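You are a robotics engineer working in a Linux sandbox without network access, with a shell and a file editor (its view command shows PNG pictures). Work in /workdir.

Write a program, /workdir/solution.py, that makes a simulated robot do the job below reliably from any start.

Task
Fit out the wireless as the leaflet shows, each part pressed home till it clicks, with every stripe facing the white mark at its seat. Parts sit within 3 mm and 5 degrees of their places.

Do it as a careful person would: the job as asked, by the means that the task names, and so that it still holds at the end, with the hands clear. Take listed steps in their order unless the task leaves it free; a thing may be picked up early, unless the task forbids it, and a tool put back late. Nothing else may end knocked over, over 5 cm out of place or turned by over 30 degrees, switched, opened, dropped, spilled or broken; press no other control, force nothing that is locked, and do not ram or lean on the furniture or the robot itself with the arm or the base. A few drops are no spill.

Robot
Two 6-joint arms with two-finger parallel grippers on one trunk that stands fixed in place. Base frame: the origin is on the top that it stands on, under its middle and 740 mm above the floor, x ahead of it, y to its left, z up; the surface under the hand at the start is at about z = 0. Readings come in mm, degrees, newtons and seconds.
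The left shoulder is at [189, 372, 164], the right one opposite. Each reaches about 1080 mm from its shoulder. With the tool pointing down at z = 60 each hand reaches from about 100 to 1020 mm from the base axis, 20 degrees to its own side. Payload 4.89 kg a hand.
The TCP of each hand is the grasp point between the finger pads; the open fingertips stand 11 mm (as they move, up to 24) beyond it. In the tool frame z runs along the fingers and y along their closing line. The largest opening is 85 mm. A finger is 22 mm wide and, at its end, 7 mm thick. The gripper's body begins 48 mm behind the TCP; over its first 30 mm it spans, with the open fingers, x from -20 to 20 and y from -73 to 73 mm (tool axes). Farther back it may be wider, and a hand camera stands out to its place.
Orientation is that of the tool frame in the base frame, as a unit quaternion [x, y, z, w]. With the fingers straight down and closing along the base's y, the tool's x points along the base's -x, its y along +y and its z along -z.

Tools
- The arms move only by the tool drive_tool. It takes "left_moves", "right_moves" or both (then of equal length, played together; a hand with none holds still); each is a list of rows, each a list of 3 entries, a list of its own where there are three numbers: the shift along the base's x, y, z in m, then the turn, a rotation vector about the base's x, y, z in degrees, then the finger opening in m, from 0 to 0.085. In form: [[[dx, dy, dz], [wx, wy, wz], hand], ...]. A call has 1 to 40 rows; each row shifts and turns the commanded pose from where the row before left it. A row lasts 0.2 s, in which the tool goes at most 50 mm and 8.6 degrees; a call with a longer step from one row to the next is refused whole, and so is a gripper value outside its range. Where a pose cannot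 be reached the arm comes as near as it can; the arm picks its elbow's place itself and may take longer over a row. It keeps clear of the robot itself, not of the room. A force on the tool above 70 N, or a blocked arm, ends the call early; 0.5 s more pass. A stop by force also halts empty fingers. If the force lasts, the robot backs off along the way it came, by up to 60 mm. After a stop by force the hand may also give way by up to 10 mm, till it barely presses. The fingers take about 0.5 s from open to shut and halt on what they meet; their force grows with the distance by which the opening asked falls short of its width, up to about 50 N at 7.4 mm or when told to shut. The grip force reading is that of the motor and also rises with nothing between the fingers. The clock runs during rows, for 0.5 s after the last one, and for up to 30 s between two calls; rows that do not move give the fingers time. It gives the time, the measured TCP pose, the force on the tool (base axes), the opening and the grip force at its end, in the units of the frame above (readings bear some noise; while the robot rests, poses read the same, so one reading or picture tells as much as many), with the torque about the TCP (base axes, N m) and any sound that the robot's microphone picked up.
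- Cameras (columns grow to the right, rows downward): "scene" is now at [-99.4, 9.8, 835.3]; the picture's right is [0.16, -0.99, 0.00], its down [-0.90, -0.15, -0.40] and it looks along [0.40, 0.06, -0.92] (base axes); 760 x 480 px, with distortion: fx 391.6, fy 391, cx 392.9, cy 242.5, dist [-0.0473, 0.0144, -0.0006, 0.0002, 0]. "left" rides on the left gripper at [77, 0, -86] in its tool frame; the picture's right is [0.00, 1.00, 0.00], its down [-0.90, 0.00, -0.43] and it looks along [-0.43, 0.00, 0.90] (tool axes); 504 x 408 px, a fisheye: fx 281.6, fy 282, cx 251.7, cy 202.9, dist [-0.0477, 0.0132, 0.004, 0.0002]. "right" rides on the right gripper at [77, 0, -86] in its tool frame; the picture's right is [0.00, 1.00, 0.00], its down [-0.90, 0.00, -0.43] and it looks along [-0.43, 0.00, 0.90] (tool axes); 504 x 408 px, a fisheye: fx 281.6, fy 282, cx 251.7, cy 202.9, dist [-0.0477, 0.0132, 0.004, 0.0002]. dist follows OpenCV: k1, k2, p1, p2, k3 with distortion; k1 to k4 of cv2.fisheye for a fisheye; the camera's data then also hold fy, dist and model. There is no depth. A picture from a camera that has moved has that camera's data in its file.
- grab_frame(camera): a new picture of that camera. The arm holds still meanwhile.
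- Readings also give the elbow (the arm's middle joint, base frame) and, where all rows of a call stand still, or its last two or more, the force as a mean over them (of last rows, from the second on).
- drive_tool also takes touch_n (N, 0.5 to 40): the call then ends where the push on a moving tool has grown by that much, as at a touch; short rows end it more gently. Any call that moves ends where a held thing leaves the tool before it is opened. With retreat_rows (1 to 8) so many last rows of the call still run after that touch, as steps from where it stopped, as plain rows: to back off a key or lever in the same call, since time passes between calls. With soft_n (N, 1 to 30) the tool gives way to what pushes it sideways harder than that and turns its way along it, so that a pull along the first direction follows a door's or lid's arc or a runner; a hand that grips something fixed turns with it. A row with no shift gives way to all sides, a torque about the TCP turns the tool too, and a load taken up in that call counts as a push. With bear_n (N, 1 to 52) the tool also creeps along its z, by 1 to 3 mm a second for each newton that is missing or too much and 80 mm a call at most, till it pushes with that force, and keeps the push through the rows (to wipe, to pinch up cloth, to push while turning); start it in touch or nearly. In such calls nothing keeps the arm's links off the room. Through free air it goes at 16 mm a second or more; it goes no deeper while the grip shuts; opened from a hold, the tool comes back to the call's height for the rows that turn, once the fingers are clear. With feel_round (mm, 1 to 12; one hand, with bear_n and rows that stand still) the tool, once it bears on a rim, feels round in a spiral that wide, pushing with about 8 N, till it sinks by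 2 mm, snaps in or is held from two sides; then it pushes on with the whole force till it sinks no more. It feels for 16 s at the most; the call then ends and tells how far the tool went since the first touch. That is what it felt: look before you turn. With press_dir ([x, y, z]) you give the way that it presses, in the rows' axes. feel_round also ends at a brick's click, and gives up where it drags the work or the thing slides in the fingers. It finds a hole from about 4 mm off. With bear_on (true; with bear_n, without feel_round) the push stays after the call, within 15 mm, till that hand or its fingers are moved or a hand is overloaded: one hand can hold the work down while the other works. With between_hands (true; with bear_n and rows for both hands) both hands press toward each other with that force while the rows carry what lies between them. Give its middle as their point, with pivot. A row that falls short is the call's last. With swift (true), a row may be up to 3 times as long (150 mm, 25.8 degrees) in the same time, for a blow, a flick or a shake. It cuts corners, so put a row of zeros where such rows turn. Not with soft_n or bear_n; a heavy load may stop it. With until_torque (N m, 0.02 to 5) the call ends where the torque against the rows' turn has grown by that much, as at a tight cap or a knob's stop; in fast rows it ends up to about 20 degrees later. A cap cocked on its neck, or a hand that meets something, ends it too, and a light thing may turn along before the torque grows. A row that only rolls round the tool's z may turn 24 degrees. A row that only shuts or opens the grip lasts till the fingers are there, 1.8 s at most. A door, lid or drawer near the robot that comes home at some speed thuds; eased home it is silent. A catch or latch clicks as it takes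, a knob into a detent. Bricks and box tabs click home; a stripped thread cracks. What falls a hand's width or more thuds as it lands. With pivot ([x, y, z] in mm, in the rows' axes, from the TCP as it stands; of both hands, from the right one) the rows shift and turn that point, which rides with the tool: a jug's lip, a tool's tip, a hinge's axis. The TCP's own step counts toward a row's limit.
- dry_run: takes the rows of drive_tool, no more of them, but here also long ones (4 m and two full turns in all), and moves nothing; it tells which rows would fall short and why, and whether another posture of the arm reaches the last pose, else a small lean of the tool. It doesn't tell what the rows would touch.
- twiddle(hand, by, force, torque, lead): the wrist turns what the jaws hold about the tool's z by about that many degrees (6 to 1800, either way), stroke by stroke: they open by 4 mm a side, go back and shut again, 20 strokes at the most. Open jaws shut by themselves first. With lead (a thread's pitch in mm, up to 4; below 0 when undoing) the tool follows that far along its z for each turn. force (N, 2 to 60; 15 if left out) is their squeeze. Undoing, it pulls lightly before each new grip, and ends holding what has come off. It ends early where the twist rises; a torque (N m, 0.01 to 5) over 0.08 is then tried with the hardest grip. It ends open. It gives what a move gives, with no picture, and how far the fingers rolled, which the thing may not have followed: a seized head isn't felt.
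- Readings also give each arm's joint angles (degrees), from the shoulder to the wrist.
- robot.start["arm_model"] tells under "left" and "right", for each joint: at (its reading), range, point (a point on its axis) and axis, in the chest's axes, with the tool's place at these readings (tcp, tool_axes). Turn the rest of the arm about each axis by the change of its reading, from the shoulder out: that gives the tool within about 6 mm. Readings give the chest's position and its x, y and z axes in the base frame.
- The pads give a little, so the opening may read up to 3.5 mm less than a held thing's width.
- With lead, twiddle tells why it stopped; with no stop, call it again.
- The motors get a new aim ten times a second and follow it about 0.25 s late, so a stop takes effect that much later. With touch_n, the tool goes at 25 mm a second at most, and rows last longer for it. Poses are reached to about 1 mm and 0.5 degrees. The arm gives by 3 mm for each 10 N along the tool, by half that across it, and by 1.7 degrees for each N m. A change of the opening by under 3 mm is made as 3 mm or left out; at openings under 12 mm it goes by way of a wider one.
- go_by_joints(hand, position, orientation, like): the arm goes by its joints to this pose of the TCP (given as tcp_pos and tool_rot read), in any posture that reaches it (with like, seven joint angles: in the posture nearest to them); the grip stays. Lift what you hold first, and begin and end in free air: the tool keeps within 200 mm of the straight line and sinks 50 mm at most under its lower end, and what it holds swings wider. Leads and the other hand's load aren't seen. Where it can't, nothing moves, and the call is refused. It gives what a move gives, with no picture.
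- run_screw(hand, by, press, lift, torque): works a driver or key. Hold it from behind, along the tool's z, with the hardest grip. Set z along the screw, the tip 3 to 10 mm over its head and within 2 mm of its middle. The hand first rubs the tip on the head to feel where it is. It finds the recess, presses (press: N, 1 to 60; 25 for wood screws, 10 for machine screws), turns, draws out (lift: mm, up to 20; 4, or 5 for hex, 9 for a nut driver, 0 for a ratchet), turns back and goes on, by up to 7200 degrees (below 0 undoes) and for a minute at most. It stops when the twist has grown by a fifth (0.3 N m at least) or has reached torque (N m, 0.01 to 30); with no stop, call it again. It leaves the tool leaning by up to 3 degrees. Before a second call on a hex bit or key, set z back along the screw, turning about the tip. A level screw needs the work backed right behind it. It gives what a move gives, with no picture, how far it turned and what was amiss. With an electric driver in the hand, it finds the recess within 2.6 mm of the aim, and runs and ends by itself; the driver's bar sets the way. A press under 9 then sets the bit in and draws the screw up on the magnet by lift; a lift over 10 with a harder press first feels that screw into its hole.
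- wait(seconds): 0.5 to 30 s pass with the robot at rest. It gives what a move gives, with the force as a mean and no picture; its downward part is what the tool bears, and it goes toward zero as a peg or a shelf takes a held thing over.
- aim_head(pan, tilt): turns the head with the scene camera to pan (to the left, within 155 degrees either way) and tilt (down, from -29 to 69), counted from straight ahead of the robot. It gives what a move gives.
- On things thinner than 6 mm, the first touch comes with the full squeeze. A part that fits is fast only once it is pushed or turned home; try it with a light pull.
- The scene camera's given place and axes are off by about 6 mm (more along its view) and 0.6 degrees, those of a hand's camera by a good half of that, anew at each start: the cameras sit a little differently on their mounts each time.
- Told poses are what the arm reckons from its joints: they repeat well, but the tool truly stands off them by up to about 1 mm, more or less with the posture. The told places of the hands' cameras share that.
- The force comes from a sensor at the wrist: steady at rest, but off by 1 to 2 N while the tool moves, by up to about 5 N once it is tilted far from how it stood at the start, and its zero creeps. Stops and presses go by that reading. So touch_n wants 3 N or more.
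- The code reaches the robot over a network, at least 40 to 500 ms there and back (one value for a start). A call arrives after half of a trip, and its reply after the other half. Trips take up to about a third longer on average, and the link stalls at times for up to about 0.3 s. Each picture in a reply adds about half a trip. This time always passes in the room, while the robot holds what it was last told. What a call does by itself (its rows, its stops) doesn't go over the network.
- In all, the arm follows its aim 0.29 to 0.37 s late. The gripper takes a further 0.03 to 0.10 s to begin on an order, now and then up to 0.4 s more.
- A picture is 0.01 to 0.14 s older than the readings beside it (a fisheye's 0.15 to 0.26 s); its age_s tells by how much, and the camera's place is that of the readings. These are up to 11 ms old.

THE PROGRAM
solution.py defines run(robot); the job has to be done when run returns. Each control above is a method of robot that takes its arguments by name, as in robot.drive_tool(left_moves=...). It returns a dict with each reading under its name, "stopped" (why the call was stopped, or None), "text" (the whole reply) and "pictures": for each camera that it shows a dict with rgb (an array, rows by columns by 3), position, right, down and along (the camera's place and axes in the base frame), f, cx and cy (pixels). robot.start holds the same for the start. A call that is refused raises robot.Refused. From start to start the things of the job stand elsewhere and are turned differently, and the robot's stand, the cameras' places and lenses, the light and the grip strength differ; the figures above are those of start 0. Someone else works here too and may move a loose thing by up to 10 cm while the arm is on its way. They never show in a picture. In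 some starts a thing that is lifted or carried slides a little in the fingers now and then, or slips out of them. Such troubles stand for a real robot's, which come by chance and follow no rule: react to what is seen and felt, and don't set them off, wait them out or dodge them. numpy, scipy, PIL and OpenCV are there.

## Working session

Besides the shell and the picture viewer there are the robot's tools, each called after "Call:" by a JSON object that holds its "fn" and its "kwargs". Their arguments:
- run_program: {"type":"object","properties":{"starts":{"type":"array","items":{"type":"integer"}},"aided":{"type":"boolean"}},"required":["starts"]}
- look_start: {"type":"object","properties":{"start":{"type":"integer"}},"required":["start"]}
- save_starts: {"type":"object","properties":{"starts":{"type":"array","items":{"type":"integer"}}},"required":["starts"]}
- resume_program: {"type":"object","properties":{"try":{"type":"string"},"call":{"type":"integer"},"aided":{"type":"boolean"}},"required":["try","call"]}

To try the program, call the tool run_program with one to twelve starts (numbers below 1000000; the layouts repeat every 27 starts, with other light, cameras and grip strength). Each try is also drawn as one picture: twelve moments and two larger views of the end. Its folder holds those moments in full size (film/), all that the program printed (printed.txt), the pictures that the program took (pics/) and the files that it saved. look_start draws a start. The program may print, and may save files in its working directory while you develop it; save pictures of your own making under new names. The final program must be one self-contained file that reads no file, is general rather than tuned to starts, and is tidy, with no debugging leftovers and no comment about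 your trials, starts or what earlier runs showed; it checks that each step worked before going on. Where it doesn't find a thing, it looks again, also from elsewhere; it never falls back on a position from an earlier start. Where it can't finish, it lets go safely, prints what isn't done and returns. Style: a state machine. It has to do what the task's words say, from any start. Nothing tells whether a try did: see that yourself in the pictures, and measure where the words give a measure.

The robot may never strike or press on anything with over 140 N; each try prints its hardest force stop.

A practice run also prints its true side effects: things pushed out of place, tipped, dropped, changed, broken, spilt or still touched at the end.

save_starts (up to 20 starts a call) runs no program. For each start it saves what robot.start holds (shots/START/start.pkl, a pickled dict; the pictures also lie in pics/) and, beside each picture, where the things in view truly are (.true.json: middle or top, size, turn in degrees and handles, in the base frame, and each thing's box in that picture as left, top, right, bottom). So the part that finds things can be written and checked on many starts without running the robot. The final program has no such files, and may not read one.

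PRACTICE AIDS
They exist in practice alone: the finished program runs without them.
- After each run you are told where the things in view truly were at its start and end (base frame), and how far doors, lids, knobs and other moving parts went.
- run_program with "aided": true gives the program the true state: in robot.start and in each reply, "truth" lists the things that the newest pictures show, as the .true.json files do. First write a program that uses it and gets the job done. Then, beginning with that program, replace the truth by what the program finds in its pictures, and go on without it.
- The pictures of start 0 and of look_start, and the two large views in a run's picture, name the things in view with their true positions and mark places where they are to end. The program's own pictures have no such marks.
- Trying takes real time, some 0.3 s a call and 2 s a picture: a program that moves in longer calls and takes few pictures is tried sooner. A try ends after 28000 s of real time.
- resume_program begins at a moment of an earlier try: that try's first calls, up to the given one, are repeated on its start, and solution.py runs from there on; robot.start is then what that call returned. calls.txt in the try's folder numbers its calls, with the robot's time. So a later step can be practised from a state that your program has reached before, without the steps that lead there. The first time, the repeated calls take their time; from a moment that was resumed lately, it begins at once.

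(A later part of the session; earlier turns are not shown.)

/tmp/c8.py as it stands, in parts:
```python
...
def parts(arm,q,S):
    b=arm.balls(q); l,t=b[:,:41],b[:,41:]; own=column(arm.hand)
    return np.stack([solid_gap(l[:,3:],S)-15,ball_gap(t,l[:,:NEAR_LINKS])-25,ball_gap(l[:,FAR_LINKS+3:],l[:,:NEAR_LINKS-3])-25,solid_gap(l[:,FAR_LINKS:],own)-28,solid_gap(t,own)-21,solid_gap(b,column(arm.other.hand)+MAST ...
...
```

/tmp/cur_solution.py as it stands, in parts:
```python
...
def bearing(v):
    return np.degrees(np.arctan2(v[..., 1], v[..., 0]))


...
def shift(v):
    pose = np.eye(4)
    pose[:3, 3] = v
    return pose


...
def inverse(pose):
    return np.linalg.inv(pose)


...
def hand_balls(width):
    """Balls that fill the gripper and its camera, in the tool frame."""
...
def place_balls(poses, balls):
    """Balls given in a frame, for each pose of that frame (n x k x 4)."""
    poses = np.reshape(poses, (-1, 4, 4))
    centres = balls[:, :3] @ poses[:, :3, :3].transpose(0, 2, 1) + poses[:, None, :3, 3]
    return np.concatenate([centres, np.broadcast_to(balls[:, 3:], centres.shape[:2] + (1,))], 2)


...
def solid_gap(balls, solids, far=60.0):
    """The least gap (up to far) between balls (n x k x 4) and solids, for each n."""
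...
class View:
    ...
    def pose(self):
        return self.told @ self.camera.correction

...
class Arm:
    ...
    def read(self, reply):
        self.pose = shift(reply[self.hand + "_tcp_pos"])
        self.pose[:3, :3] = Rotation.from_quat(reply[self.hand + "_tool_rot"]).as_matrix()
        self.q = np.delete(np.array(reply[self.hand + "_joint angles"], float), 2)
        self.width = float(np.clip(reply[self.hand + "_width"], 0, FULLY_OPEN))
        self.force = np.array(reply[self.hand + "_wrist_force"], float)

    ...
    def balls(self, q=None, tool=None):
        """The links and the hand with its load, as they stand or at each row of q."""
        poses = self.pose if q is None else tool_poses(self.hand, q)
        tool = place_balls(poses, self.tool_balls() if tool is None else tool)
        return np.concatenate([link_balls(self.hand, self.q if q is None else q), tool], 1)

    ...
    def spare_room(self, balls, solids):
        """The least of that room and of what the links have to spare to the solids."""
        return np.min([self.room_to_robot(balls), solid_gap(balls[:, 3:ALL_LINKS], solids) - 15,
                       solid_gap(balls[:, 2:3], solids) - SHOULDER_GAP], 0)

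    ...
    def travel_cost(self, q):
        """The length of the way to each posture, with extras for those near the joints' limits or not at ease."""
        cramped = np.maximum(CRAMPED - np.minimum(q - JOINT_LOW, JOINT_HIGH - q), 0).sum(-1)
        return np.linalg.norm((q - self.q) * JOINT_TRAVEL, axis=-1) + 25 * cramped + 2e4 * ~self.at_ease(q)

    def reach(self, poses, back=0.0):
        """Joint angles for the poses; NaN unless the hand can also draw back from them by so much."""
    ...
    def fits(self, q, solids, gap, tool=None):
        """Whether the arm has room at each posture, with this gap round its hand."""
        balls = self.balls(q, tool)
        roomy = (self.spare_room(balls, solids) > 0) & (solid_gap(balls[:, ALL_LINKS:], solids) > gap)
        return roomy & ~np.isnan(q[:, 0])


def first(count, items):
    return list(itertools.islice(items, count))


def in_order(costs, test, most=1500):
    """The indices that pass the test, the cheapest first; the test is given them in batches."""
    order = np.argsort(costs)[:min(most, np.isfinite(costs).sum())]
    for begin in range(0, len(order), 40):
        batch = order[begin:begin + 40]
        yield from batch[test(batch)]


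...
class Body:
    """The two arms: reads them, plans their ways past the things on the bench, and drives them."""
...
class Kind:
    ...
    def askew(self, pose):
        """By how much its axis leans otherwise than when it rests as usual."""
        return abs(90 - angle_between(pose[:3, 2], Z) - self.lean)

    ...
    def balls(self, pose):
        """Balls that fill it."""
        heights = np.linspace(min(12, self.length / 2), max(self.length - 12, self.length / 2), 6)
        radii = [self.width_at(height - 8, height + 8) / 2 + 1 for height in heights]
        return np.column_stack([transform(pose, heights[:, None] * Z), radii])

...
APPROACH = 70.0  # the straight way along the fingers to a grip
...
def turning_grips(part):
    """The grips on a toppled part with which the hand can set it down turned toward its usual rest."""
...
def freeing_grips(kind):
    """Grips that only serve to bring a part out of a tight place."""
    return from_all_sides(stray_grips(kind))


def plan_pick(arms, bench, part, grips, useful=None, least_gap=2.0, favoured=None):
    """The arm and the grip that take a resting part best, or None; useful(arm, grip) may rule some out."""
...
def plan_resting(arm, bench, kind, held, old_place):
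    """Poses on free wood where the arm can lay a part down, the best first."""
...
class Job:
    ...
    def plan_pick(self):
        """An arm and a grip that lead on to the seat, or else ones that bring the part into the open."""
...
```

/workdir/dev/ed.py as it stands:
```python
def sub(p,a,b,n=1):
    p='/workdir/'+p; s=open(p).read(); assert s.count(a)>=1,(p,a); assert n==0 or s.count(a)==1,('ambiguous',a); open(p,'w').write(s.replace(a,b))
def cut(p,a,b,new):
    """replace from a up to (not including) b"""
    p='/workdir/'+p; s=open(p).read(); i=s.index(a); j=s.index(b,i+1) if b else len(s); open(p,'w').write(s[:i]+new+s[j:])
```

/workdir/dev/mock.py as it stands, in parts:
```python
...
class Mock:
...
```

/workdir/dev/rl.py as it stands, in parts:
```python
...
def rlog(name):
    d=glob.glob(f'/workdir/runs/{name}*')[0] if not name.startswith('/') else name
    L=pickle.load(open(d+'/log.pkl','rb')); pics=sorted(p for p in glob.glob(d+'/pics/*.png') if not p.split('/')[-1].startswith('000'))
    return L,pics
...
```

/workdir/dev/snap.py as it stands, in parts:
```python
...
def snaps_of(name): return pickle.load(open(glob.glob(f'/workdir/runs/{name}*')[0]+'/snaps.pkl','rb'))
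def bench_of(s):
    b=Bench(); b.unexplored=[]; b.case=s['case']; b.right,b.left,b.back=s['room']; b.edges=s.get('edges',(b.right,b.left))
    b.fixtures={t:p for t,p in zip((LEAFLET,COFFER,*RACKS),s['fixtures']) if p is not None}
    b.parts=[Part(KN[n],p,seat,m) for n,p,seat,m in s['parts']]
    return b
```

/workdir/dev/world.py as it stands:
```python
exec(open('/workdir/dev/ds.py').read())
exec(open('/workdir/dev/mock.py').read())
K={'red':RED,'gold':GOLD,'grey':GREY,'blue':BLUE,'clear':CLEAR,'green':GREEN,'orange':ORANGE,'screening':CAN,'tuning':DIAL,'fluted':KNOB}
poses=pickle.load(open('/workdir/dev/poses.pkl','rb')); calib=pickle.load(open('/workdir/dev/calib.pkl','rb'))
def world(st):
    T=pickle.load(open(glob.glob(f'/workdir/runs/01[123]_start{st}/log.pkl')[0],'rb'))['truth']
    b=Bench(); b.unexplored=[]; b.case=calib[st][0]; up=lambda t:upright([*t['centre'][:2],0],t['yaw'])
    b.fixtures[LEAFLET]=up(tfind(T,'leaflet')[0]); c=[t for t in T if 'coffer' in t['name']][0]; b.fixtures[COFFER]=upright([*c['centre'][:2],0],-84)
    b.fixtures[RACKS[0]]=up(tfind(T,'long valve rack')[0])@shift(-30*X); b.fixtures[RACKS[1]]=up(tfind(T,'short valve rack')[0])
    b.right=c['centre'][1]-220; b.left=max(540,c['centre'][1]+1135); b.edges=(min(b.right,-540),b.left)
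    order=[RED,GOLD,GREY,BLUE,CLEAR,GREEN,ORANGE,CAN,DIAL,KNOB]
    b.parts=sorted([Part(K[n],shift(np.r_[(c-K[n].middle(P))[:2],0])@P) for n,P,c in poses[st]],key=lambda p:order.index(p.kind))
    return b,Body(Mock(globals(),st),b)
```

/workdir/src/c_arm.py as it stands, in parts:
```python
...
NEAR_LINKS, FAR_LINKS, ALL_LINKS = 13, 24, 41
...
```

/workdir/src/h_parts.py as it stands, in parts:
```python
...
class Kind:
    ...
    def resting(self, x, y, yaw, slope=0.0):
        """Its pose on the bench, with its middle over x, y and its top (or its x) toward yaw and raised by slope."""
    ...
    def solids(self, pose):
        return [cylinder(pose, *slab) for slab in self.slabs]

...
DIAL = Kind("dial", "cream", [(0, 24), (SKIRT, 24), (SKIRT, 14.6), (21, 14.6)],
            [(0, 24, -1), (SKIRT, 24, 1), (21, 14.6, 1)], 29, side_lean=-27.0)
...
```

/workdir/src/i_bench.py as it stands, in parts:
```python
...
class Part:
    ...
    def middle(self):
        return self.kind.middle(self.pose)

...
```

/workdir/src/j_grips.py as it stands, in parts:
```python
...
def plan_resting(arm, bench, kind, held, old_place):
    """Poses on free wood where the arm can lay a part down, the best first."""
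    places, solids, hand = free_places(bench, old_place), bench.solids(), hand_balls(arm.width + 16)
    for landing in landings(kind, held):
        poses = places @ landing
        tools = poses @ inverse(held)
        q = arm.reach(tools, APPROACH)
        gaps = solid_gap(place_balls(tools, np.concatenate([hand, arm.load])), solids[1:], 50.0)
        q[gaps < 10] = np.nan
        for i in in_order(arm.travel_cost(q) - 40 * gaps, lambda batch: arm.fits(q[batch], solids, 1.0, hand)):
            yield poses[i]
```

```bash
cd /workdir && cat dev/snap.py dev/rl.py dev/refall.py | head -120; grep -n "side_lean\|def askew\|def resting\|def toppled\|def astray" -A4 src/h_parts.py src/i_bench.py | head -120
```

```text
"""snapshot tools: bench_of(snap)"""
__name__='x'
exec(open('/workdir/dev/rl.py').read())
def snaps_of(name): return pickle.load(open(glob.glob(f'/workdir/runs/{name}*')[0]+'/snaps.pkl','rb'))
def bench_of(s):
    b=Bench(); b.unexplored=[]; b.case=s['case']; b.right,b.left,b.back=s['room']; b.edges=s.get('edges',(b.right,b.left))
    b.fixtures={t:p for t,p in zip((LEAFLET,COFFER,*RACKS),s['fixtures']) if p is not None}
    b.parts=[Part(KN[n],p,seat,m) for n,p,seat,m in s['parts']]
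    return b
"""run-log tools: exec(open('dev/rl.py').read())"""
exec(open('/workdir/dev/ds.py').read())
np.set_printoptions(suppress=True,linewidth=200,precision=2)
KN={k.name:k for k in (RED,GOLD,GREY,BLUE,CLEAR,GREEN,ORANGE,CAN,DIAL,KNOB)}
def rlog(name):
    d=glob.glob(f'/workdir/runs/{name}*')[0] if not name.startswith('/') else name
    L=pickle.load(open(d+'/log.pkl','rb')); pics=sorted(p for p in glob.glob(d+'/pics/*.png') if not p.split('/')[-1].startswith('000'))
    return L,pics
def rview(L,pics,i):
    e=L[i]; p=dict(e['picture'],rgb=np.array(Image.open(pics[i]).convert('RGB')))
    cam=Camera(p,e['tools'][e['hand']]); cam.correction=[x for x in L if x['hand']==e['hand']][-1]['correction']
    return View(cam,p,e['balls'].astype(float))
def tname(k): return {'can':'screening can','dial':'tuning dial','knob':'fluted knob'}.get(k.name,k.name)
def truth_of(e,kind,near):
    ts=[t for t in e['truth'] or [] if t['name']==tname(kind)]
    return min(ts,key=lambda t:np.linalg.norm(np.array(t['centre'])-near)) if ts else None
def draw(view,kind,pose,z=2,col=(0,255,0),im=None,half=110):
    im=cv2.resize(view.rgb,None,fx=z,fy=z,interpolation=cv2.INTER_CUBIC) if im is None else im
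    pts,_=kind.edges(transform(inverse(pose),view.eye))
    for p in view.project(transform(pose,pts)): cv2.circle(im,tuple(int(v) for v in np.round((p+.5)*z-.5)),1 if z>2 else 0,col,-1)
    return im
def crop(im,view,point,half,z):
    c=(view.project(np.array(point,float))*z).astype(int); h=half*z
    im=np.pad(im,((h,h),(h,h),(0,0))); c=np.clip(c,0,np.array(im.shape[1::-1])-2*h); return im[c[1]:c[1]+2*h,c[0]:c[0]+2*h]
"""refall.py RUN.. : the rough stage of find_fallen again, on the searches after drops"""
_r=__import__('sys').argv[1:]
exec(open('/workdir/dev/snap.py').read())
import os
for d in sorted(sum([glob.glob(f'/workdir/runs/{a}*') for a in _r],[])):
  if not os.path.exists(d+'/log.pkl'): continue
  L,pics=rlog(d)
  for s in pickle.load(open(d+'/snaps.pkl','rb')):
    if 'FORCED' not in s['why'] and 'slipped' not in s['why']: continue
    b=bench_of(s); part=b.parts[s['part']]; k=part.kind; n=s['n']
    if os.environ.get('K') and k.name not in os.environ['K']: continue
    idx=list(itertools.takewhile(lambda i:L[i]['state']=='search',range(n,n+7))); vs=[rview(L,pics,i) for i in idx]
    if len(vs)<4 or not s['hold']: continue
    at=k.middle(L[n-1]['tools'][s['hold'][0]]@s['hold'][1]) if 0 else k.middle(s['arms'][HANDS.index(s['hold'][0])][0]@s['hold'][1])
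    b.find_parts_near(vs[0],at,230); things=b.things(but=[part])+TRUNK; solids=b.walls()[:1]+things; t0=time.process_time()
    sp=([] if part.pose is None else [part.middle])+list(itertools.islice(colour_spots(k,vs[:4],area_round(at,230),things+b.beyond),7))
    fits=sorted([fit_fallen(k,vs[:4],x,solids) for x in sp],key=lambda f:-f[0]); out=[]
    ts=[t for i in idx for t in L[i]['truth'] if t['name']==tname(k)]
    for sc,p in fits[:3]:
        if not ts: out.append(f'{sc:.2f} ?'); continue
        t=min(ts,key=lambda t:np.linalg.norm(t['centre']-k.middle(p))); e=np.linalg.norm(t['centre']-k.middle(p))
        out.append(f"{sc:.2f} e{e:.0f}"+(f" tilt {angle_between(p[:3,2],Z):.0f}/{t['tilt']}" if e<15 else ''))
    sc,p=fit_fallen(k,vs,k.middle(fits[0][1]),solids)
    loose=[t for t in ts if abs(t['centre'][2]-63)>1.5]; t=min(loose,key=lambda t:np.linalg.norm(t['centre']-at)) if loose else None
    if t:
        st,pt=fit_fallen(k,vs,np.array(t['centre'],float),solids); out.append(f"|at truth {st:.2f} tilt {angle_between(pt[:3,2],Z):.0f}/{t['tilt']} z{t['centre'][2]:.0f}")
    print(d[-7:],n,k.name[:6],out,'close',round(sc,2),round(angle_between(p[:3,2],Z)),f'{time.process_time()-t0:.0f}s',flush=True)
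src/h_parts.py:21:    side_lean: float = 0.0  # of a standing kind that has fallen on its side
src/h_parts.py-22-
src/h_parts.py-23-    def __post_init__(self):
src/h_parts.py-24-        self.heights, self.radii = np.array(self.outline, float).T
src/h_parts.py-25-        self.length, self.radius = self.heights[-1], self.radii.max()
--
src/h_parts.py:36:    def resting(self, x, y, yaw, slope=0.0):
src/h_parts.py-37-        """Its pose on the bench, with its middle over x, y and its top (or its x) toward yaw and raised by slope."""
src/h_parts.py-38-        if not self.lies and not slope:
src/h_parts.py-39-            return upright([x, y, 0], yaw)
src/h_parts.py-40-        lean = np.radians(self.lean + slope)
--
src/h_parts.py:52:    def askew(self, pose):
src/h_parts.py-53-        """By how much its axis leans otherwise than when it rests as usual."""
src/h_parts.py-54-        return abs(90 - angle_between(pose[:3, 2], Z) - self.lean)
src/h_parts.py-55-
src/h_parts.py-56-    def end_for_end(self, pose):
--
src/h_parts.py:173:            [(0, 24, -1), (SKIRT, 24, 1), (21, 14.6, 1)], 29, side_lean=-27.0)
src/h_parts.py-174-KNOB = Kind("knob", "brown", [(0, 13), (18, 13)], [(0, 13, -1), (18, 13, 1)], 28, striped=False)
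src/h_parts.py-175-
src/h_parts.py-176-SURELY, PLAINLY, FAINTLY = 0.6, 0.53, 0.42  # scores of a part's fit to pictures
src/h_parts.py-177-RESTING_SLACK = {True: (1.2, 6, 6, 8, 2), False: (5, 5, 0.2, 0.2, 0.2)}  # for lying and for standing parts
--
src/i_bench.py:69:    def toppled(self):
src/i_bench.py-70-        return self.pose is not None and self.kind.askew(self.pose) > 40
src/i_bench.py-71-
src/i_bench.py-72-    @property
src/i_bench.py:73:    def astray(self):
src/i_bench.py-74-        """Whether it has toppled, or rests on some other thing."""
src/i_bench.py-75-        if self.pose is None:
src/i_bench.py-76-            return False
src/i_bench.py-77-        usual = self.kind.resting(*self.kind.place_of(self.pose))
```

```bash
cd /workdir && cat > /tmp/t134.py <<'E'
exec(open('/workdir/dev/snap.py').read())
exec(open('/workdir/dev/dropstudy.py').read().split('\n#MAIN')[0]) if 0 else None
S=snaps_of('041_start134'); print([(s['n'],s['why'][:40]) for s in S])
print(open('/workdir/dev/dropstudy.py').read())
E
python3 /tmp/t134.py; sed -n 1,60p src/h_parts.py
```

```text
[(19, 'FORCED shifted'), (22, 'FORCED shifted'), (25, 'FORCED shifted'), (41, 'FORCED DROP dial [207. -72.  65.]'), (49, 'a finger met something beside the dial'), (125, 'FORCED DROP knob [355. 289.  65.]'), (157, 'FORCED DROP knob [404. 117.  64.]')]
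"""dropstudy.py "[layouts]" n : grips for parts that fell next to things"""
import sys; _a=sys.argv[1:]
exec(open('/workdir/dev/world.py').read())
import collections
rng=np.random.default_rng(int(_a[2]) if len(_a)>2 else 0); T=collections.defaultdict(collections.Counter); fails=[]
for st in eval(_a[0]):
  for si in (5,9,9,9,10,10):
    b,body=world(st); step=STEPS[si]; k=step.kind
    for s,p in zip(STEPS[:si],b.parts): p.seat=s.seat; p.pose=None
    part=b.parts[si]; things=b.things(but=[part])+TRUNK
    for arm in body.arms: arm.find_stop([solid for s in STEPS for solid in s.kind.solids(b.case@s.seat)])
    for n in range(int(_a[1])):
        while True:
            x,y=b.case[:2,3]+rng.uniform(-1,1,2)*[200,330]; level=rng.choice([0,0,0,PLATE])
            slope=rng.choice([0,0,0,0,90-k.lean]) if k.lies else rng.choice([0,k.side_lean-90,k.side_lean-90,-180])
            P=shift(Z*level)@k.resting(x,y,rng.uniform(0,360),slope); sk=place_balls(P,k.skin)
            g=solid_gap(place_balls(shift(Z*1.)@P,k.skin),things)[0]
            on=case_solids(b.case)[0].distance(np.array([[x,y,10.]]))[0]<-10
            if 0<g<6 and on==(level>0) and solid_gap(sk,TRUNK)[0]>0: break
        part.pose=P; t0=time.process_time()
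        grips=turning_grips(part) if part.toppled else pick_grips(k,False); plan=None; how='none'
        for gap in (2.0,-1.5,-5.0):
            if not plan:
                plan=plan_pick(body.arms,b,part,grips,least_gap=gap); how=f'usual{gap}' if plan else how
        t1=time.process_time()
        if how in('none','usual-5.0'):
            fg=freeing_grips(k); p2=None
            for gap in (2.0,-1.5,-5.0):
                if not p2:
                    p2=plan_pick(body.arms,b,part,fg,least_gap=gap); how+=f' free{gap}' if p2 else ''
            plan=p2 or plan
            if p2:
                arm,g=p2; held=inverse(g.tool); arm.width=g.width; arm.load=k.balls(held)
                how+=' rest' if first(1,plan_resting(arm,b,k,held,part.middle)) else ' NOREST'
                arm.load=NO_BALLS; arm.width=85.
        T[k.name+(' toppled' if part.toppled else '')+(' on case' if level else '')][how]+=1
        if not plan: fails.append((st,si,P)); print(st,k.name,np.round(k.middle(P)),round(k.askew(P)),'case',np.round(transform(inverse(b.case),k.middle(P))),f'{t1-t0:.1f}s {time.process_time()-t1:.1f}s',flush=True)
for k,c in sorted(T.items()): print(k,dict(c))
pickle.dump(fails,open(f'/tmp/t/fails{_a[0][1]}.pkl','wb'))



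# ---------------------------------------------------------------- the parts

BASE_RADIUS, BASE_LOW, BASE_HIGH, STRIPE_RADIUS = 15.0, 14.0, 34.0, 16.0
BASE = [(0, 4), (3, 4), (3, 10.5), (BASE_LOW, 10.5), (BASE_LOW, BASE_RADIUS), (BASE_HIGH, BASE_RADIUS)]
BASE_RIMS = [(BASE_LOW, BASE_RADIUS, -1), (BASE_HIGH, BASE_RADIUS, 0)]


@dataclass(eq=False)
class Kind:
    """A kind of part. Its frame stands at its foot, with z to its top and the stripe toward -y."""
    name: str
    colour: str
    outline: list  # height and radius, from the foot up
    rims: list  # height, radius and the way that the face beside it looks (0 for a change of colour)
    hold: float  # height of the TCP when it is held from above
    lean: float = 90.0  # of its axis above the level, as it rests on the bench
    striped: bool = True
    bore: float = 0.0  # radius of the opening in its foot
    side_lean: float = 0.0  # of a standing kind that has fallen on its side

    def __post_init__(self):
        self.heights, self.radii = np.array(self.outline, float).T
        self.length, self.radius = self.heights[-1], self.radii.max()
        self.plugs, self.lies = self.outline[:len(BASE)] == BASE, self.lean < 45
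        self.crown = self.heights[self.radii > 4.5][-1]  # where its body ends, below any cap

    def radius_at(self, height):
        return np.interp(height, self.heights + 1e-6 * np.arange(len(self.heights)), self.radii, 0, 0)

    def width_at(self, low, high):
        """Its greatest width between two heights."""
        return 2 * self.radius_at(np.linspace(low, high, 16)).max()

    def resting(self, x, y, yaw, slope=0.0):
        """Its pose on the bench, with its middle over x, y and its top (or its x) toward yaw and raised by slope."""
        if not self.lies and not slope:
            return upright([x, y, 0], yaw)
        lean = np.radians(self.lean + slope)
        axis = heading(yaw) * np.cos(lean) + Z * np.sin(lean)
        rise = np.max(self.radii * np.cos(lean) - (self.heights - self.length / 2) * np.sin(lean))
        return frame([x, y, rise], axis, np.cross(axis, heading(yaw + 90))) @ shift(-Z * self.length / 2)

    def middle(self, pose):
        return transform(pose, Z * self.length / 2)

    def place_of(self, pose):
        """Its x, y and yaw, as resting() takes them."""
        return [*self.middle(pose)[:2], bearing(pose[:3, 2 if self.lies else 0])]

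    def askew(self, pose):
        """By how much its axis leans otherwise than when it rests as usual."""
        return abs(90 - angle_between(pose[:3, 2], Z) - self.lean)

    def end_for_end(self, pose):
        return pose @ shift(Z * self.length) @ turn(X * 180)

    @cached_property
    def slabs(self):
```

```bash
cd /workdir && cat dev/world.py; cat > /tmp/t134.py <<'E'
exec(open('/workdir/dev/world.py').read())
exec(open('/workdir/dev/snap.py').read())
S=snaps_of('041_start134'); s=S[4]; b=bench_of(s)
_,body=world(134%27); body.bench=b
for arm,a in zip(body.arms,s['arms']): arm.stop=a[7]
L,pics=rlog('041_start134')
part=b.parts[s['part']]
for i in (59,68,77,86,95):
    part.pose=L[i]['part'] if L[i]['part'] is not None else L[i-1]['part']
    if part.pose is None: print(i,'none'); continue
    g=turning_grips(part)
    print(i,np.round(part.middle),np.round(part.pose[:3,2],2),len(g),[ (plan_pick(body.arms,b,part,g,least_gap=gap) is not None) for gap in (2,-1.5)])
    tools=part.pose@np.array([x.tool for x in g])
    for arm in body.arms: print('   ',arm.hand,np.isfinite(arm.reach(tools,APPROACH)[:,0]).sum())
    print('   tool z', np.unique(np.round(tools[tools[:,2,2]<-.5][:,:3,2],1),axis=0)[:12].tolist())
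E
python3 /tmp/t134.py
```

```text
exec(open('/workdir/dev/ds.py').read())
exec(open('/workdir/dev/mock.py').read())
K={'red':RED,'gold':GOLD,'grey':GREY,'blue':BLUE,'clear':CLEAR,'green':GREEN,'orange':ORANGE,'screening':CAN,'tuning':DIAL,'fluted':KNOB}
poses=pickle.load(open('/workdir/dev/poses.pkl','rb')); calib=pickle.load(open('/workdir/dev/calib.pkl','rb'))
def world(st):
    T=pickle.load(open(glob.glob(f'/workdir/runs/01[123]_start{st}/log.pkl')[0],'rb'))['truth']
    b=Bench(); b.unexplored=[]; b.case=calib[st][0]; up=lambda t:upright([*t['centre'][:2],0],t['yaw'])
    b.fixtures[LEAFLET]=up(tfind(T,'leaflet')[0]); c=[t for t in T if 'coffer' in t['name']][0]; b.fixtures[COFFER]=upright([*c['centre'][:2],0],-84)
    b.fixtures[RACKS[0]]=up(tfind(T,'long valve rack')[0])@shift(-30*X); b.fixtures[RACKS[1]]=up(tfind(T,'short valve rack')[0])
    b.right=c['centre'][1]-220; b.left=max(540,c['centre'][1]+1135); b.edges=(min(b.right,-540),b.left)
    order=[RED,GOLD,GREY,BLUE,CLEAR,GREEN,ORANGE,CAN,DIAL,KNOB]
    b.parts=sorted([Part(K[n],shift(np.r_[(c-K[n].middle(P))[:2],0])@P) for n,P,c in poses[st]],key=lambda p:order.index(p.kind))
    return b,Body(Mock(globals(),st),b)Traceback (most recent call last):
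  File "/tmp/t134.py", line 4, in <module>
    _,body=world(134%27); body.bench=b
           ~~~~~^^^^^^^^
  File "<string>", line 12, in world
  File "<string>", line 12, in <lambda>
ValueError: Kind(name='can', colour='grey white glass', outline=[(0, 22), (73, 22), (75, 21)], rims=[(0, 22, -1), (0, 22, 0), (74.5, 21.5, 1), (74.5, 21.5, 0)], hold=75, lean=0, striped=False, bore=20.0, side_lean=0.0) is not in list
```

```bash
cd /workdir && cat > /tmp/t134.py <<'E'
exec(open('/workdir/dev/snap.py').read())
exec(open('/workdir/dev/mock.py').read())
S=snaps_of('041_start134'); s=S[4]; b=bench_of(s)
body=Body(Mock(globals(),134%27),b)
for arm,a in zip(body.arms,s['arms']): arm.stop=a[7]
L,pics=rlog('041_start134')
part=b.parts[s['part']]
for i in (58,67,76,85,94):
    part.pose=L[i]['part'] if L[i]['part'] is not None else L[i-1]['part']
    if part.pose is None: print(i,'none'); continue
    g=turning_grips(part)
    print(i,np.round(part.middle),np.round(part.pose[:3,2],2),len(g),[ (plan_pick(body.arms,b,part,g,least_gap=gap) is not None) for gap in (2,-1.5)])
    tools=part.pose@np.array([x.tool for x in g])
    for arm in body.arms: print('   ',arm.hand,np.isfinite(arm.reach(tools,APPROACH)[:,0]).sum())
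    print('   tool z', np.unique(np.round(tools[tools[:,2,2]<-.5][:,:3,2],1),axis=0)[:12].tolist())
E
python3 /tmp/t134.py
```

```text
58 [483. 389.  18.] [ 0.34  0.79 -0.51] 4800 [False, False]
    left 3572
    right 0
   tool z [[-0.8, -0.1, -0.6], [-0.7, -0.4, -0.6], [-0.6, -0.3, -0.8], [-0.4, -0.6, -0.7], [-0.3, -0.4, -0.9], [-0.1, -0.7, -0.7], [-0.0, -0.5, -0.8], [0.2, -0.8, -0.6], [0.3, -0.6, -0.8], [0.5, -0.6, -0.6]]
67 [369. 353.  19.] [-0.25  0.83 -0.5 ] 4800 [False, False]
    left 3126
    right 270
   tool z [[-0.5, -0.6, -0.7], [-0.4, -0.8, -0.5], [-0.2, -0.8, -0.6], [-0.2, -0.6, -0.8], [0.1, -0.7, -0.7], [0.1, -0.5, -0.9], [0.4, -0.6, -0.7], [0.4, -0.4, -0.8], [0.6, -0.3, -0.7], [0.7, -0.5, -0.6], [0.8, -0.1, -0.6]]
76 [446. 359.  18.] [ 0.06  0.86 -0.5 ] 4800 [False, False]
    left 3445
    right 94
   tool z [[-0.7, -0.3, -0.6], [-0.4, -0.6, -0.6], [-0.4, -0.4, -0.8], [-0.1, -0.7, -0.7], [-0.1, -0.5, -0.9], [0.2, -0.7, -0.7], [0.2, -0.5, -0.8], [0.4, -0.7, -0.6], [0.5, -0.5, -0.7], [0.7, -0.4, -0.6]]
85 [345. 360.  19.] [-0.63  0.59 -0.5 ] 4800 [False, False]
    left 2612
    right 375
   tool z [[-0.3, -0.8, -0.6], [-0.0, -0.7, -0.8], [0.1, -0.8, -0.6], [0.2, -0.5, -0.8], [0.4, -0.6, -0.7], [0.4, -0.3, -0.9], [0.6, -0.4, -0.7], [0.6, -0.0, -0.8], [0.7, 0.2, -0.6], [0.8, -0.2, -0.6]]
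94 [445. 355.  18.] [-0.07  0.86 -0.51] 4800 [False, False]
    left 3434
    right 175
   tool z [[-0.7, -0.4, -0.6], [-0.5, -0.5, -0.7], [-0.4, -0.7, -0.6], [-0.2, -0.7, -0.7], [-0.2, -0.5, -0.8], [0.1, -0.7, -0.7], [0.1, -0.5, -0.9], [0.4, -0.6, -0.6], [0.4, -0.4, -0.8], [0.7, -0.3, -0.6]]
```

```bash
cd /workdir && sed -n 168,176p src/h_parts.py; cat >> /tmp/t134.py <<'E'
g=turning_grips(part); tools=part.pose@np.array([x.tool for x in g]); solids=b.solids(but=[part]); floor,others,own=solids[:1],solids[1:],part.kind.solids(part.pose)
opened=np.array([place_balls(t,hand_balls(x.opening)) for t,x in zip(tools,g)]); shut=np.array([place_balls(t,hand_balls(x.width)) for t,x in zip(tools,g)])
a=solid_gap(opened,others,12.); o=solid_gap(opened,own,12.)+4; f=solid_gap(shut,floor); r=np.isfinite(body.left.reach(tools,APPROACH)[:,0])
print(r.sum(),(r&(a>2)).sum(),(r&(o>2)).sum(),(r&(f>1.5)).sum(),(r&(a>2)&(o>2)&(f>1.5)).sum(), f[r].max(), f[r&(o>2)].max())
print([ (np.round(x.tool[:3,2],2).tolist(),x.width,round(x.cost)) for x in g[::100]])
for t in (110,117,120,123,130):
    part.pose=DIAL.resting(445,355,95,-t); print(t,np.round(part.middle,1),[ (plan_pick(body.arms,b,part,turning_grips(part),least_gap=gap) is not None) for gap in (2,-1.5)])
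E
python3 /tmp/t134.py | tail -8
```

```text
GREEN, ORANGE = coil("green coil", "green"), coil("orange coil", "orange")
CAN = Kind("can", PALE, [(0, 22), (73, 22), (75, 21)], [(0, 22, -1), (0, 22, 0), (74.5, 21.5, 1), (74.5, 21.5, 0)],
           75, 0, striped=False, bore=20.0)
SKIRT = 3.0
DIAL = Kind("dial", "cream", [(0, 24), (SKIRT, 24), (SKIRT, 14.6), (21, 14.6)],
            [(0, 24, -1), (SKIRT, 24, 1), (21, 14.6, 1)], 29, side_lean=-27.0)
KNOB = Kind("knob", "brown", [(0, 13), (18, 13)], [(0, 13, -1), (18, 13, 1)], 28, striped=False)

SURELY, PLAINLY, FAINTLY = 0.6, 0.53, 0.42  # scores of a part's fit to pictures
85 [345. 360.  19.] [-0.63  0.59 -0.5 ] 4800 [False, False]
    left 2612
    right 375
   tool z [[-0.3, -0.8, -0.6], [-0.0, -0.7, -0.8], [0.1, -0.8, -0.6], [0.2, -0.5, -0.8], [0.4, -0.6, -0.7], [0.4, -0.3, -0.9], [0.6, -0.4, -0.7], [0.6, -0.0, -0.8], [0.7, 0.2, -0.6], [0.8, -0.2, -0.6]]
94 [445. 355.  18.] [-0.07  0.86 -0.51] 4800 [False, False]
    left 3434
    right 175
   tool z [[-0.7, -0.4, -0.6], [-0.5, -0.5, -0.7], [-0.4, -0.7, -0.6], [-0.2, -0.7, -0.7], [-0.2, -0.5, -0.8], [0.1, -0.7, -0.7], [0.1, -0.5, -0.9], [0.4, -0.6, -0.6], [0.4, -0.4, -0.8], [0.7, -0.3, -0.6]]Traceback (most recent call last):
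  File "/tmp/t134.py", line 18, in <module>
    a=solid_gap(opened,others,12.); o=solid_gap(opened,own,12.)+4; f=solid_gap(shut,floor); r=np.isfinite(body.left.reach(tools,APPROACH)[:,0])
  File "/tmp/cur_solution.py", line 298, in solid_gap
    gaps = solid.distance(balls[near, :, :3]) - balls[near, :, 3]
                          ~~~~~^^^^^^^^^^^^^
IndexError: boolean index did not match indexed array along axis 1; size of axis is 1 but size of corresponding boolean axis is 3
```

```bash
cd /workdir && sed -i 's/place_balls(t,hand_balls(x.opening)) for/place_balls(t,hand_balls(x.opening))[0] for/; s/place_balls(t,hand_balls(x.width)) for/place_balls(t,hand_balls(x.width))[0] for/' /tmp/t134.py; python3 /tmp/t134.py | tail -7
```

```text
3434 3362 3434 395 393 15.185413075436827 15.185413075436827
[([-1.0, 0.0, 0.0], np.float64(48.0), 42), ([-1.0, 0.0, 0.0], np.float64(48.0), 50), ([-1.0, 0.0, 0.0], np.float64(48.0), 55), ([-0.97, 0.0, -0.26], np.float64(48.0), 46), ([-0.97, 0.0, -0.26], np.float64(48.0), 42), ([-0.97, 0.0, -0.26], np.float64(48.0), 47), ([-0.87, 0.0, -0.5], np.float64(48.0), 50), ([-0.87, 0.0, -0.5], np.float64(48.0), 46), ([-0.87, 0.0, -0.5], np.float64(48.0), 50), ([-0.71, 0.0, -0.71], np.float64(48.0), 41), ([-0.71, 0.0, -0.71], np.float64(48.0), 49), ([-0.71, 0.0, -0.71], np.float64(48.0), 39), ([-0.5, 0.0, -0.87], np.float64(48.0), 45), ([-0.5, 0.0, -0.87], np.float64(48.0), 53), ([-0.5, 0.0, -0.87], np.float64(48.0), 43), ([-0.26, 0.0, -0.97], np.float64(48.0), 49), ([-0.26, 0.0, -0.97], np.float64(48.0), 42), ([-0.26, 0.0, -0.97], np.float64(48.0), 47), ([-0.0, 0.0, -1.0], np.float64(48.0), 65), ([-0.0, 0.0, -1.0], np.float64(48.0), 61), ([-0.0, 0.0, -1.0], np.float64(48.0), 50), ([-0.0, 0.0, -1.0], np.float64(48.0), 69), ([-0.0, 0.0, -1.0], np.float64(48.0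), 65), ([-0.0, 0.0, -1.0], np.float64(48.0), 54), ([-0.26, 0.0, -0.97], np.float64(48.0), 53), ([-0.26, 0.0, -0.97], np.float64(48.0), 46), ([-0.26, 0.0, -0.97], np.float64(48.0), 51), ([-0.5, 0.0, -0.87], np.float64(48.0), 49), ([-0.5, 0.0, -0.87], np.float64(48.0), 57), ([-0.5, 0.0, -0.87], np.float64(48.0), 47), ([-0.71, 0.0, -0.71], np.float64(48.0), 45), ([-0.71, 0.0, -0.71], np.float64(48.0), 53), ([-0.71, 0.0, -0.71], np.float64(48.0), 43), ([-0.87, 0.0, -0.5], np.float64(48.0), 54), ([-0.87, 0.0, -0.5], np.float64(48.0), 50), ([-0.87, 0.0, -0.5], np.float64(48.0), 54), ([-0.97, 0.0, -0.26], np.float64(48.0), 50), ([-0.97, 0.0, -0.26], np.float64(48.0), 46), ([-0.97, 0.0, -0.26], np.float64(48.0), 51), ([-1.0, 0.0, 0.0], np.float64(48.0), 46), ([-1.0, 0.0, 0.0], np.float64(48.0), 54), ([-1.0, 0.0, 0.0], np.float64(48.0), 59), ([-1.0, 0.0, 0.0], np.float64(21.0), 42), ([-1.0, 0.0, 0.0], np.float64(21.0), 47), ([-1.0, 0.0, 0.0], np.float64(21.0), 52), ([-1.0, 0.0, 0.0], np.float64(21.0), 42), ([-1.0, 0.0, 0.0], np.float64(21.0), 47), ([-1.0, 0.0, 0.0], np.float64(21.0), 52)]
110 [445. 355.  20.] [True, True]
117 [445. 355.  18.] [True, True]
120 [445.  355.   17.9] [False, False]
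123 [445. 355.  18.] [False, False]
130 [445.  355.   17.9] [False, False]
```

```bash
cd /workdir && cat >> /tmp/t134.py <<'E'
arm=body.left
for t in (117,120,123):
    part.pose=DIAL.resting(445,355,95,-t); g=turning_grips(part); tools=part.pose@np.array([x.tool for x in g]); own=part.kind.solids(part.pose)
    opened=np.array([place_balls(T,hand_balls(x.opening))[0] for T,x in zip(tools,g)]); shut=np.array([place_balls(T,hand_balls(x.width))[0] for T,x in zip(tools,g)])
    a=solid_gap(opened,others,12.); o=solid_gap(opened,own,12.)+4; f=solid_gap(shut,floor); q=arm.reach(tools,APPROACH); r=np.isfinite(q[:,0])
    ok=r&(a>2)&(o>2)&(f>1.5); idx=np.flatnonzero(ok)
    sr=arm.spare_room(arm.balls(q[idx],hand_balls(0)),solids); print(t,len(g),ok.sum(),(sr>0).sum(),sr.max())
    i2=idx[sr>0]
    for k in i2[np.argsort([g[k].cost for k in i2])][:400:40]:
        way=arm.reach(tools[k]@np.array([shift(-Z*bk) for bk in (0,12,30,APPROACH)])); hand=hand_balls(g[k].opening)
        print('   ',np.round(tools[k][:3,2],2),round(g[k].cost),arm.fits(way,solids,1.,hand),np.round(solid_gap(arm.balls(way,hand)[:,ALL_LINKS:],floor),1),round(f[k],1))
E
python3 /tmp/t134.py | tail -36; grep -n "def fits" -A14 src/c_arm.py;  grep -n "def spare_room" -A10 src/c_arm.py
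```

```text
58 [483. 389.  18.] [ 0.34  0.79 -0.51] 4800 [False, False]
    left 3572
    right 0
   tool z [[-0.8, -0.1, -0.6], [-0.7, -0.4, -0.6], [-0.6, -0.3, -0.8], [-0.4, -0.6, -0.7], [-0.3, -0.4, -0.9], [-0.1, -0.7, -0.7], [-0.0, -0.5, -0.8], [0.2, -0.8, -0.6], [0.3, -0.6, -0.8], [0.5, -0.6, -0.6]]
67 [369. 353.  19.] [-0.25  0.83 -0.5 ] 4800 [False, False]
    left 3126
    right 270
   tool z [[-0.5, -0.6, -0.7], [-0.4, -0.8, -0.5], [-0.2, -0.8, -0.6], [-0.2, -0.6, -0.8], [0.1, -0.7, -0.7], [0.1, -0.5, -0.9], [0.4, -0.6, -0.7], [0.4, -0.4, -0.8], [0.6, -0.3, -0.7], [0.7, -0.5, -0.6], [0.8, -0.1, -0.6]]
76 [446. 359.  18.] [ 0.06  0.86 -0.5 ] 4800 [False, False]
    left 3445
    right 94
   tool z [[-0.7, -0.3, -0.6], [-0.4, -0.6, -0.6], [-0.4, -0.4, -0.8], [-0.1, -0.7, -0.7], [-0.1, -0.5, -0.9], [0.2, -0.7, -0.7], [0.2, -0.5, -0.8], [0.4, -0.7, -0.6], [0.5, -0.5, -0.7], [0.7, -0.4, -0.6]]
85 [345. 360.  19.] [-0.63  0.59 -0.5 ] 4800 [False, False]
    left 2612
    right 375
   tool z [[-0.3, -0.8, -0.6], [-0.0, -0.7, -0.8], [0.1, -0.8, -0.6], [0.2, -0.5, -0.8], [0.4, -0.6, -0.7], [0.4, -0.3, -0.9], [0.6, -0.4, -0.7], [0.6, -0.0, -0.8], [0.7, 0.2, -0.6], [0.8, -0.2, -0.6]]
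94 [445. 355.  18.] [-0.07  0.86 -0.51] 4800 [False, False]
    left 3434
    right 175
   tool z [[-0.7, -0.4, -0.6], [-0.5, -0.5, -0.7], [-0.4, -0.7, -0.6], [-0.2, -0.7, -0.7], [-0.2, -0.5, -0.8], [0.1, -0.7, -0.7], [0.1, -0.5, -0.9], [0.4, -0.6, -0.6], [0.4, -0.4, -0.8], [0.7, -0.3, -0.6]]
3434 3362 3434 395 393 15.185413075436827 15.185413075436827
[([-1.0, 0.0, 0.0], np.float64(48.0), 42), ([-1.0, 0.0, 0.0], np.float64(48.0), 50), ([-1.0, 0.0, 0.0], np.float64(48.0), 55), ([-0.97, 0.0, -0.26], np.float64(48.0), 46), ([-0.97, 0.0, -0.26], np.float64(48.0), 42), ([-0.97, 0.0, -0.26], np.float64(48.0), 47), ([-0.87, 0.0, -0.5], np.float64(48.0), 50), ([-0.87, 0.0, -0.5], np.float64(48.0), 46), ([-0.87, 0.0, -0.5], np.float64(48.0), 50), ([-0.71, 0.0, -0.71], np.float64(48.0), 41), ([-0.71, 0.0, -0.71], np.float64(48.0), 49), ([-0.71, 0.0, -0.71], np.float64(48.0), 39), ([-0.5, 0.0, -0.87], np.float64(48.0), 45), ([-0.5, 0.0, -0.87], np.float64(48.0), 53), ([-0.5, 0.0, -0.87], np.float64(48.0), 43), ([-0.26, 0.0, -0.97], np.float64(48.0), 49), ([-0.26, 0.0, -0.97], np.float64(48.0), 42), ([-0.26, 0.0, -0.97], np.float64(48.0), 47), ([-0.0, 0.0, -1.0], np.float64(48.0), 65), ([-0.0, 0.0, -1.0], np.float64(48.0), 61), ([-0.0, 0.0, -1.0], np.float64(48.0), 50), ([-0.0, 0.0, -1.0], np.float64(48.0), 69), ([-0.0, 0.0, -1.0], np.float64(48.0), 65), ([-0.0, 0.0, -1.0], np.float64(48.0), 54), ([-0.26, 0.0, -0.97], np.float64(48.0), 53), ([-0.26, 0.0, -0.97], np.float64(48.0), 46), ([-0.26, 0.0, -0.97], np.float64(48.0), 51), ([-0.5, 0.0, -0.87], np.float64(48.0), 49), ([-0.5, 0.0, -0.87], np.float64(48.0), 57), ([-0.5, 0.0, -0.87], np.float64(48.0), 47), ([-0.71, 0.0, -0.71], np.float64(48.0), 45), ([-0.71, 0.0, -0.71], np.float64(48.0), 53), ([-0.71, 0.0, -0.71], np.float64(48.0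), 43), ([-0.87, 0.0, -0.5], np.float64(48.0), 54), ([-0.87, 0.0, -0.5], np.float64(48.0), 50), ([-0.87, 0.0, -0.5], np.float64(48.0), 54), ([-0.97, 0.0, -0.26], np.float64(48.0), 50), ([-0.97, 0.0, -0.26], np.float64(48.0), 46), ([-0.97, 0.0, -0.26], np.float64(48.0), 51), ([-1.0, 0.0, 0.0], np.float64(48.0), 46), ([-1.0, 0.0, 0.0], np.float64(48.0), 54), ([-1.0, 0.0, 0.0], np.float64(48.0), 59), ([-1.0, 0.0, 0.0], np.float64(21.0), 42), ([-1.0, 0.0, 0.0], np.float64(21.0), 47), ([-1.0, 0.0, 0.0], np.float64(21.0), 52), ([-1.0, 0.0, 0.0], np.float64(21.0), 42), ([-1.0, 0.0, 0.0], np.float64(21.0), 47), ([-1.0, 0.0, 0.0], np.float64(21.0), 52)]
110 [445. 355.  20.] [True, True]
117 [445. 355.  18.] [True, True]
120 [445.  355.   17.9] [False, False]
123 [445. 355.  18.] [False, False]
130 [445.  355.   17.9] [False, False]
117 4800 384 0 -39.76435576332324
120 4800 370 0 -44.76143808361712
123 4800 359 0 -49.27154682577475
```

```bash
cd /workdir && cat > /tmp/t135.py <<'E'
exec(open('/workdir/dev/snap.py').read())
exec(open('/workdir/dev/mock.py').read())
S=snaps_of('041_start134'); s=S[4]; b=bench_of(s)
body=Body(Mock(globals(),134%27),b)
for arm,a in zip(body.arms,s['arms']): arm.stop=a[7]
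part=b.parts[s['part']]; print(b.left,b.right,b.back)
for xy in ((445,355),(345,355),(480,0),(230,100),(200,-100)):
    out=[]
    for yaw in range(0,360,45):
        part.pose=DIAL.resting(*xy,yaw,-122); p=plan_pick(body.arms,b,part,turning_grips(part)); out.append((round(bearing(part.pose[:3,2])),p and p[0].hand[0]))
    print(xy,out)
E
python3 /tmp/t135.py; grep -n "def travel_cost" -A8 src/c_arm.py; grep -n "def spare_room" -A10 src/*.py
```

```text
540.0 -872.3000000000001 680.0
(445, 355) [(0, 'l'), (45, None), (90, None), (135, 'r'), (180, 'l'), (-135, 'l'), (-90, 'l'), (-45, 'l')]
(345, 355) [(0, 'l'), (45, 'l'), (90, None), (135, None), (180, 'r'), (-135, 'l'), (-90, 'l'), (-45, 'l')]
(480, 0) [(0, None), (45, 'l'), (90, 'l'), (135, 'l'), (180, 'l'), (-135, 'l'), (-90, 'l'), (-45, 'l')]
(230, 100) [(0, 'l'), (45, 'l'), (90, 'l'), (135, 'l'), (180, 'l'), (-135, 'l'), (-90, 'l'), (-45, 'l')]
(200, -100) [(0, 'l'), (45, 'l'), (90, 'l'), (135, 'l'), (180, 'l'), (-135, 'l'), (-90, 'l'), (-45, 'l')]
src/e_motion.py:74:    def spare_room(self, balls, solids):
src/e_motion.py-75-        """The least of that room and of what the links have to spare to the solids."""
src/e_motion.py-76-        return np.min([self.room_to_robot(balls), solid_gap(balls[:, 3:ALL_LINKS], solids) - 15,
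src/e_motion.py-77-                       solid_gap(balls[:, 2:3], solids) - SHOULDER_GAP], 0)
src/e_motion.py-78-
src/e_motion.py-79-    def find_stop(self, solids):
src/e_motion.py-80-        """Notes how far outward the shoulder can swing before it meets one of the solids."""
src/e_motion.py-81-        q = np.outer(np.arange(JOINT_LOW[0], 30), np.eye(6)[0])
src/e_motion.py-82-        barred = solid_gap(link_balls(self.hand, q)[:, 2:3], solids) < SHOULDER_GAP + 2
src/e_motion.py-83-        self.stop = q[barred, 0].max(initial=JOINT_LOW[0])
src/e_motion.py-84-
```

```bash
cd /workdir && python3 - <<'E'
exec(open('/workdir/dev/ed.py').read())
sub('src/j_grips.py','''    """Poses on free wood where the arm can lay a part down, the best first."""''','''    """Poses on free wood where the arm can lay a part down, the best first; if toppled, with its top to the robot."""''')
sub('src/j_grips.py','''        for i in in_order(arm.travel_cost(q) - 40 * gaps, lambda batch: arm.fits(q[batch], solids, 1.0, hand)):
''','''        costs = arm.travel_cost(q) - 40 * gaps + 3000 * (kind.askew(landing) > TOPPLED) * poses[:, 0, 2]
        for i in in_order(costs, lambda batch: arm.fits(q[batch], solids, 1.0, hand)):
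''')
sub('src/i_bench.py','self.kind.askew(self.pose) > 40','self.kind.askew(self.pose) > TOPPLED')
E
grep -n "def travel_cost" -A8 src/*.py; sed -n 1,66p src/i_bench.py
```

```text
src/e_motion.py:89:    def travel_cost(self, q):
src/e_motion.py-90-        """The length of the way to each posture, with extras for those near the joints' limits or not at ease."""
src/e_motion.py-91-        cramped = np.maximum(CRAMPED - np.minimum(q - JOINT_LOW, JOINT_HIGH - q), 0).sum(-1)
src/e_motion.py-92-        return np.linalg.norm((q - self.q) * JOINT_TRAVEL, axis=-1) + 25 * cramped + 2e4 * ~self.at_ease(q)
src/e_motion.py-93-
src/e_motion.py-94-    def reach(self, poses, back=0.0):
src/e_motion.py-95-        """Joint angles for the poses; NaN unless the hand can also draw back from them by so much."""
src/e_motion.py-96-        q = joint_angles(self.hand, poses)
src/e_motion.py-97-        if back:


# ---------------------------------------------------------------- the bench

WHOLE_BENCH, WITHIN_REACH = (-45, 790, -900, 900), (-45, 700, -900, 900)
WORLD = np.eye(4)
RACK_TOP = 22.0
BACK_BESIDE = 490.0  # how far ahead the arms may go beside the bench, where nothing is known of the room


def rack(count):
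    """A rack with so many holes; its frame stands at one of the middle ones."""
    holes = (np.arange(count) - 1) * 60.0
    inside, rims, spare = (np.concatenate([ring(radius, 6, (x, 0)) for x in xs]) for radius, xs in
                           ((6, holes), (15, holes), (4, [holes[0] - 60, holes[-1] + 60])))
    top = border(count * 30 - 8, 20) + [holes.mean(), 0]
    pattern = [(inside, DARK, 1.0), (rims, DARK, -0.8), (spare, DARK, -0.2), (top, "rack", 0.2), (top, WOODEN, 0.1)]
    return Fixture(pattern, RACK_TOP, np.arange(0, 180, 4.0),
                   lambda pose: [box(pose, [holes.mean(), 0, RACK_TOP / 2], [count * 60 - 5, 50, RACK_TOP])])


def leaflet_solids(pose):
    board = pose @ shift([0, -96, 0]) @ turn(X * -27)
    return [box(board, [0, 48, 150], [424, 100, 300]), box(pose, [0, 0, 0], [424, 196, 12])]


@dataclass(eq=False)
class Fixture:
    """A thing on the bench that is to be left alone."""
    pattern: list
    height: float  # at which it is mapped
    yaws: np.ndarray
    solids: callable


LEAFLET = Fixture([(patch((-200, 200), (-90, -50), 13), PALE + " black", 0.3),
                   (patch((-205, 205), (-93, -93), 10), PALE, 0.5), (patch((-205, 205), (-108, -102), 6), PALE, -0.5),
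                   (np.concatenate([patch((x, x), (-92, -72)) for x in (-204, 204)]), PALE, 0.3),
                   (np.concatenate([patch((x, x), (-92, -72)) for x in (-222, 222)]), WOODEN, 0.3)],
                  2.0, np.arange(-130, -49, 4.0), leaflet_solids)
COFFER = Fixture([(patch((-62, 62), (-37, 37), 12), "red brown", 1.0), (border(80, 55), "red", -0.6)],
                 55.0, np.arange(0, 180, 10.0), lambda pose: [box(pose, [0, 0, 35], [160, 110, 70])])
RACKS = [rack(4), rack(3)]
FIXTURES = [[LEAFLET], [COFFER], RACKS]


def case_solids(pose):
    return ([box(pose, [0, 0, PLATE / 2], [318, 188, PLATE])]
            + [cylinder(pose @ shift([x, y, 0]), PLATE, SOCKET_TOP, 19) for x, y in SOCKETS]
            + [cylinder(pose @ shift([x, y, 0]), PLATE, 66, 5) for x, y in SHAFTS])


@dataclass(eq=False)
class Part:
    kind: Kind
    pose: np.ndarray = None  # where it was last seen to rest; None while it is held or lost
    seat: np.ndarray = None  # its pose in the case's frame, once it is seated
    mouth_known: bool = False  # whether the foot of a can's pose is surely its open end

    @property
    def middle(self):
        return self.kind.middle(self.pose)

    @property
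    def mouth_unknown(self):
        return self.kind is CAN and not self.mouth_known
```

```bash
cd /workdir && python3 - <<'E'
exec(open('/workdir/dev/ed.py').read())
sub('src/i_bench.py','''RACK_TOP = 22.0
''','''RACK_TOP = 22.0
TOPPLED = 40.0  # by how many degrees a part leans otherwise than usual, if it counts as toppled
''')
E
cat >> /tmp/t135.py <<'E'
part.pose=DIAL.resting(445,355,95,-122); arm,g=plan_pick(body.arms,b,part,freeing_grips(DIAL)); held=inverse(g.tool); arm.width=g.width; arm.load=DIAL.balls(held)
arm.q=arm.reach(part.pose@g.tool@shift(-Z*70))[0]; old=part.middle; part.pose=None
for P in itertools.islice(plan_resting(arm,b,DIAL,held,old),5): print(np.round(DIAL.middle(P)),np.round(P[:3,2],2))
E
python3 /tmp/t135.py | tail -5; (python3 dev/fuzz.py "[0,5,11,17]" 3 2>&1 | tail -20) ; python3 dev/mocktest.py "[1,2,3]" 1 2>&1 | tail
```

```text
[305. 355.  18.] [-0.89  0.   -0.45]
[340. 355.  18.] [-0.89  0.   -0.45]
[340. 355.  18.] [-0.77  0.45 -0.45]
[305. 355.  18.] [-0.77  0.45 -0.45]
[305. 390.  18.] [-0.77  0.45 -0.45]
0 cpu32 states230 []
5 cpu45 states216 []
11 cpu41 states241 []
  LEFT green coil 12 ['approach', 'grasp', 'pass_to_top', 'recover', '(the other hand did not get the green coil)', 'lay_down']
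  LEFT can 0 ['align', 'centre_key', 'press', 'inspect', 'plan_ahead', 'next_step']
17 cpu38 states237 ['green coil', 'can']
{'plan_ahead': 50, 'next_step': 52, 'approach': 69, 'grasp': 61, 'pass_to_top': 60, 'measure': 69, 'come_over_seat': 76, 'lower': 68, 'feel_round': 21, 'recover': 74, 'lay_down': 16, 'pass_back': 11, 'find_in_hand': 24, 'align': 54, 'centre_key': 35, 'press': 47, 'inspect': 48, 'turn_dial': 5, 'finish': 4, 'search': 6}
1 t927 cpu30 [] ['red valve:pass_to_top:the red valve is not plainly seen in the hand', 'gold valve:lay_down', 'gold valve:pass_back', 'can:pass_to_top:the can is not plainly seen in the hand']
2 t917 cpu27 [] ['red valve:pass_back', 'grey valve:pass_back', 'green coil:pass_to_top:the green coil is not plainly seen in the hand']
3 t801 cpu26 [] []
{'plan_ahead': (39, 0.0, 0.0), 'next_step': (39, 0.0, 0.0), 'approach': (37, 0.66, 9.3), 'grasp': (37, 0.26, 8.2), 'pass_to_top': (33, 0.39, 18.2), 'recover': (3, 0.0, 1.2), 'find_in_hand': (4, 0.4, 15.8), 'measure': (30, 0.34, 17.2), 'come_over_seat': (39, 0.35, 7.9), 'lower': (36, 0.0, 2.0), 'press': (36, 0.0, 4.2), 'inspect': (36, 0.24, 5.8), 'lay_down': (1, 0.09, 7.8), 'pass_back': (3, 0.78, 16.7), 'finish': (3, 0.03, 3.5)}
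```

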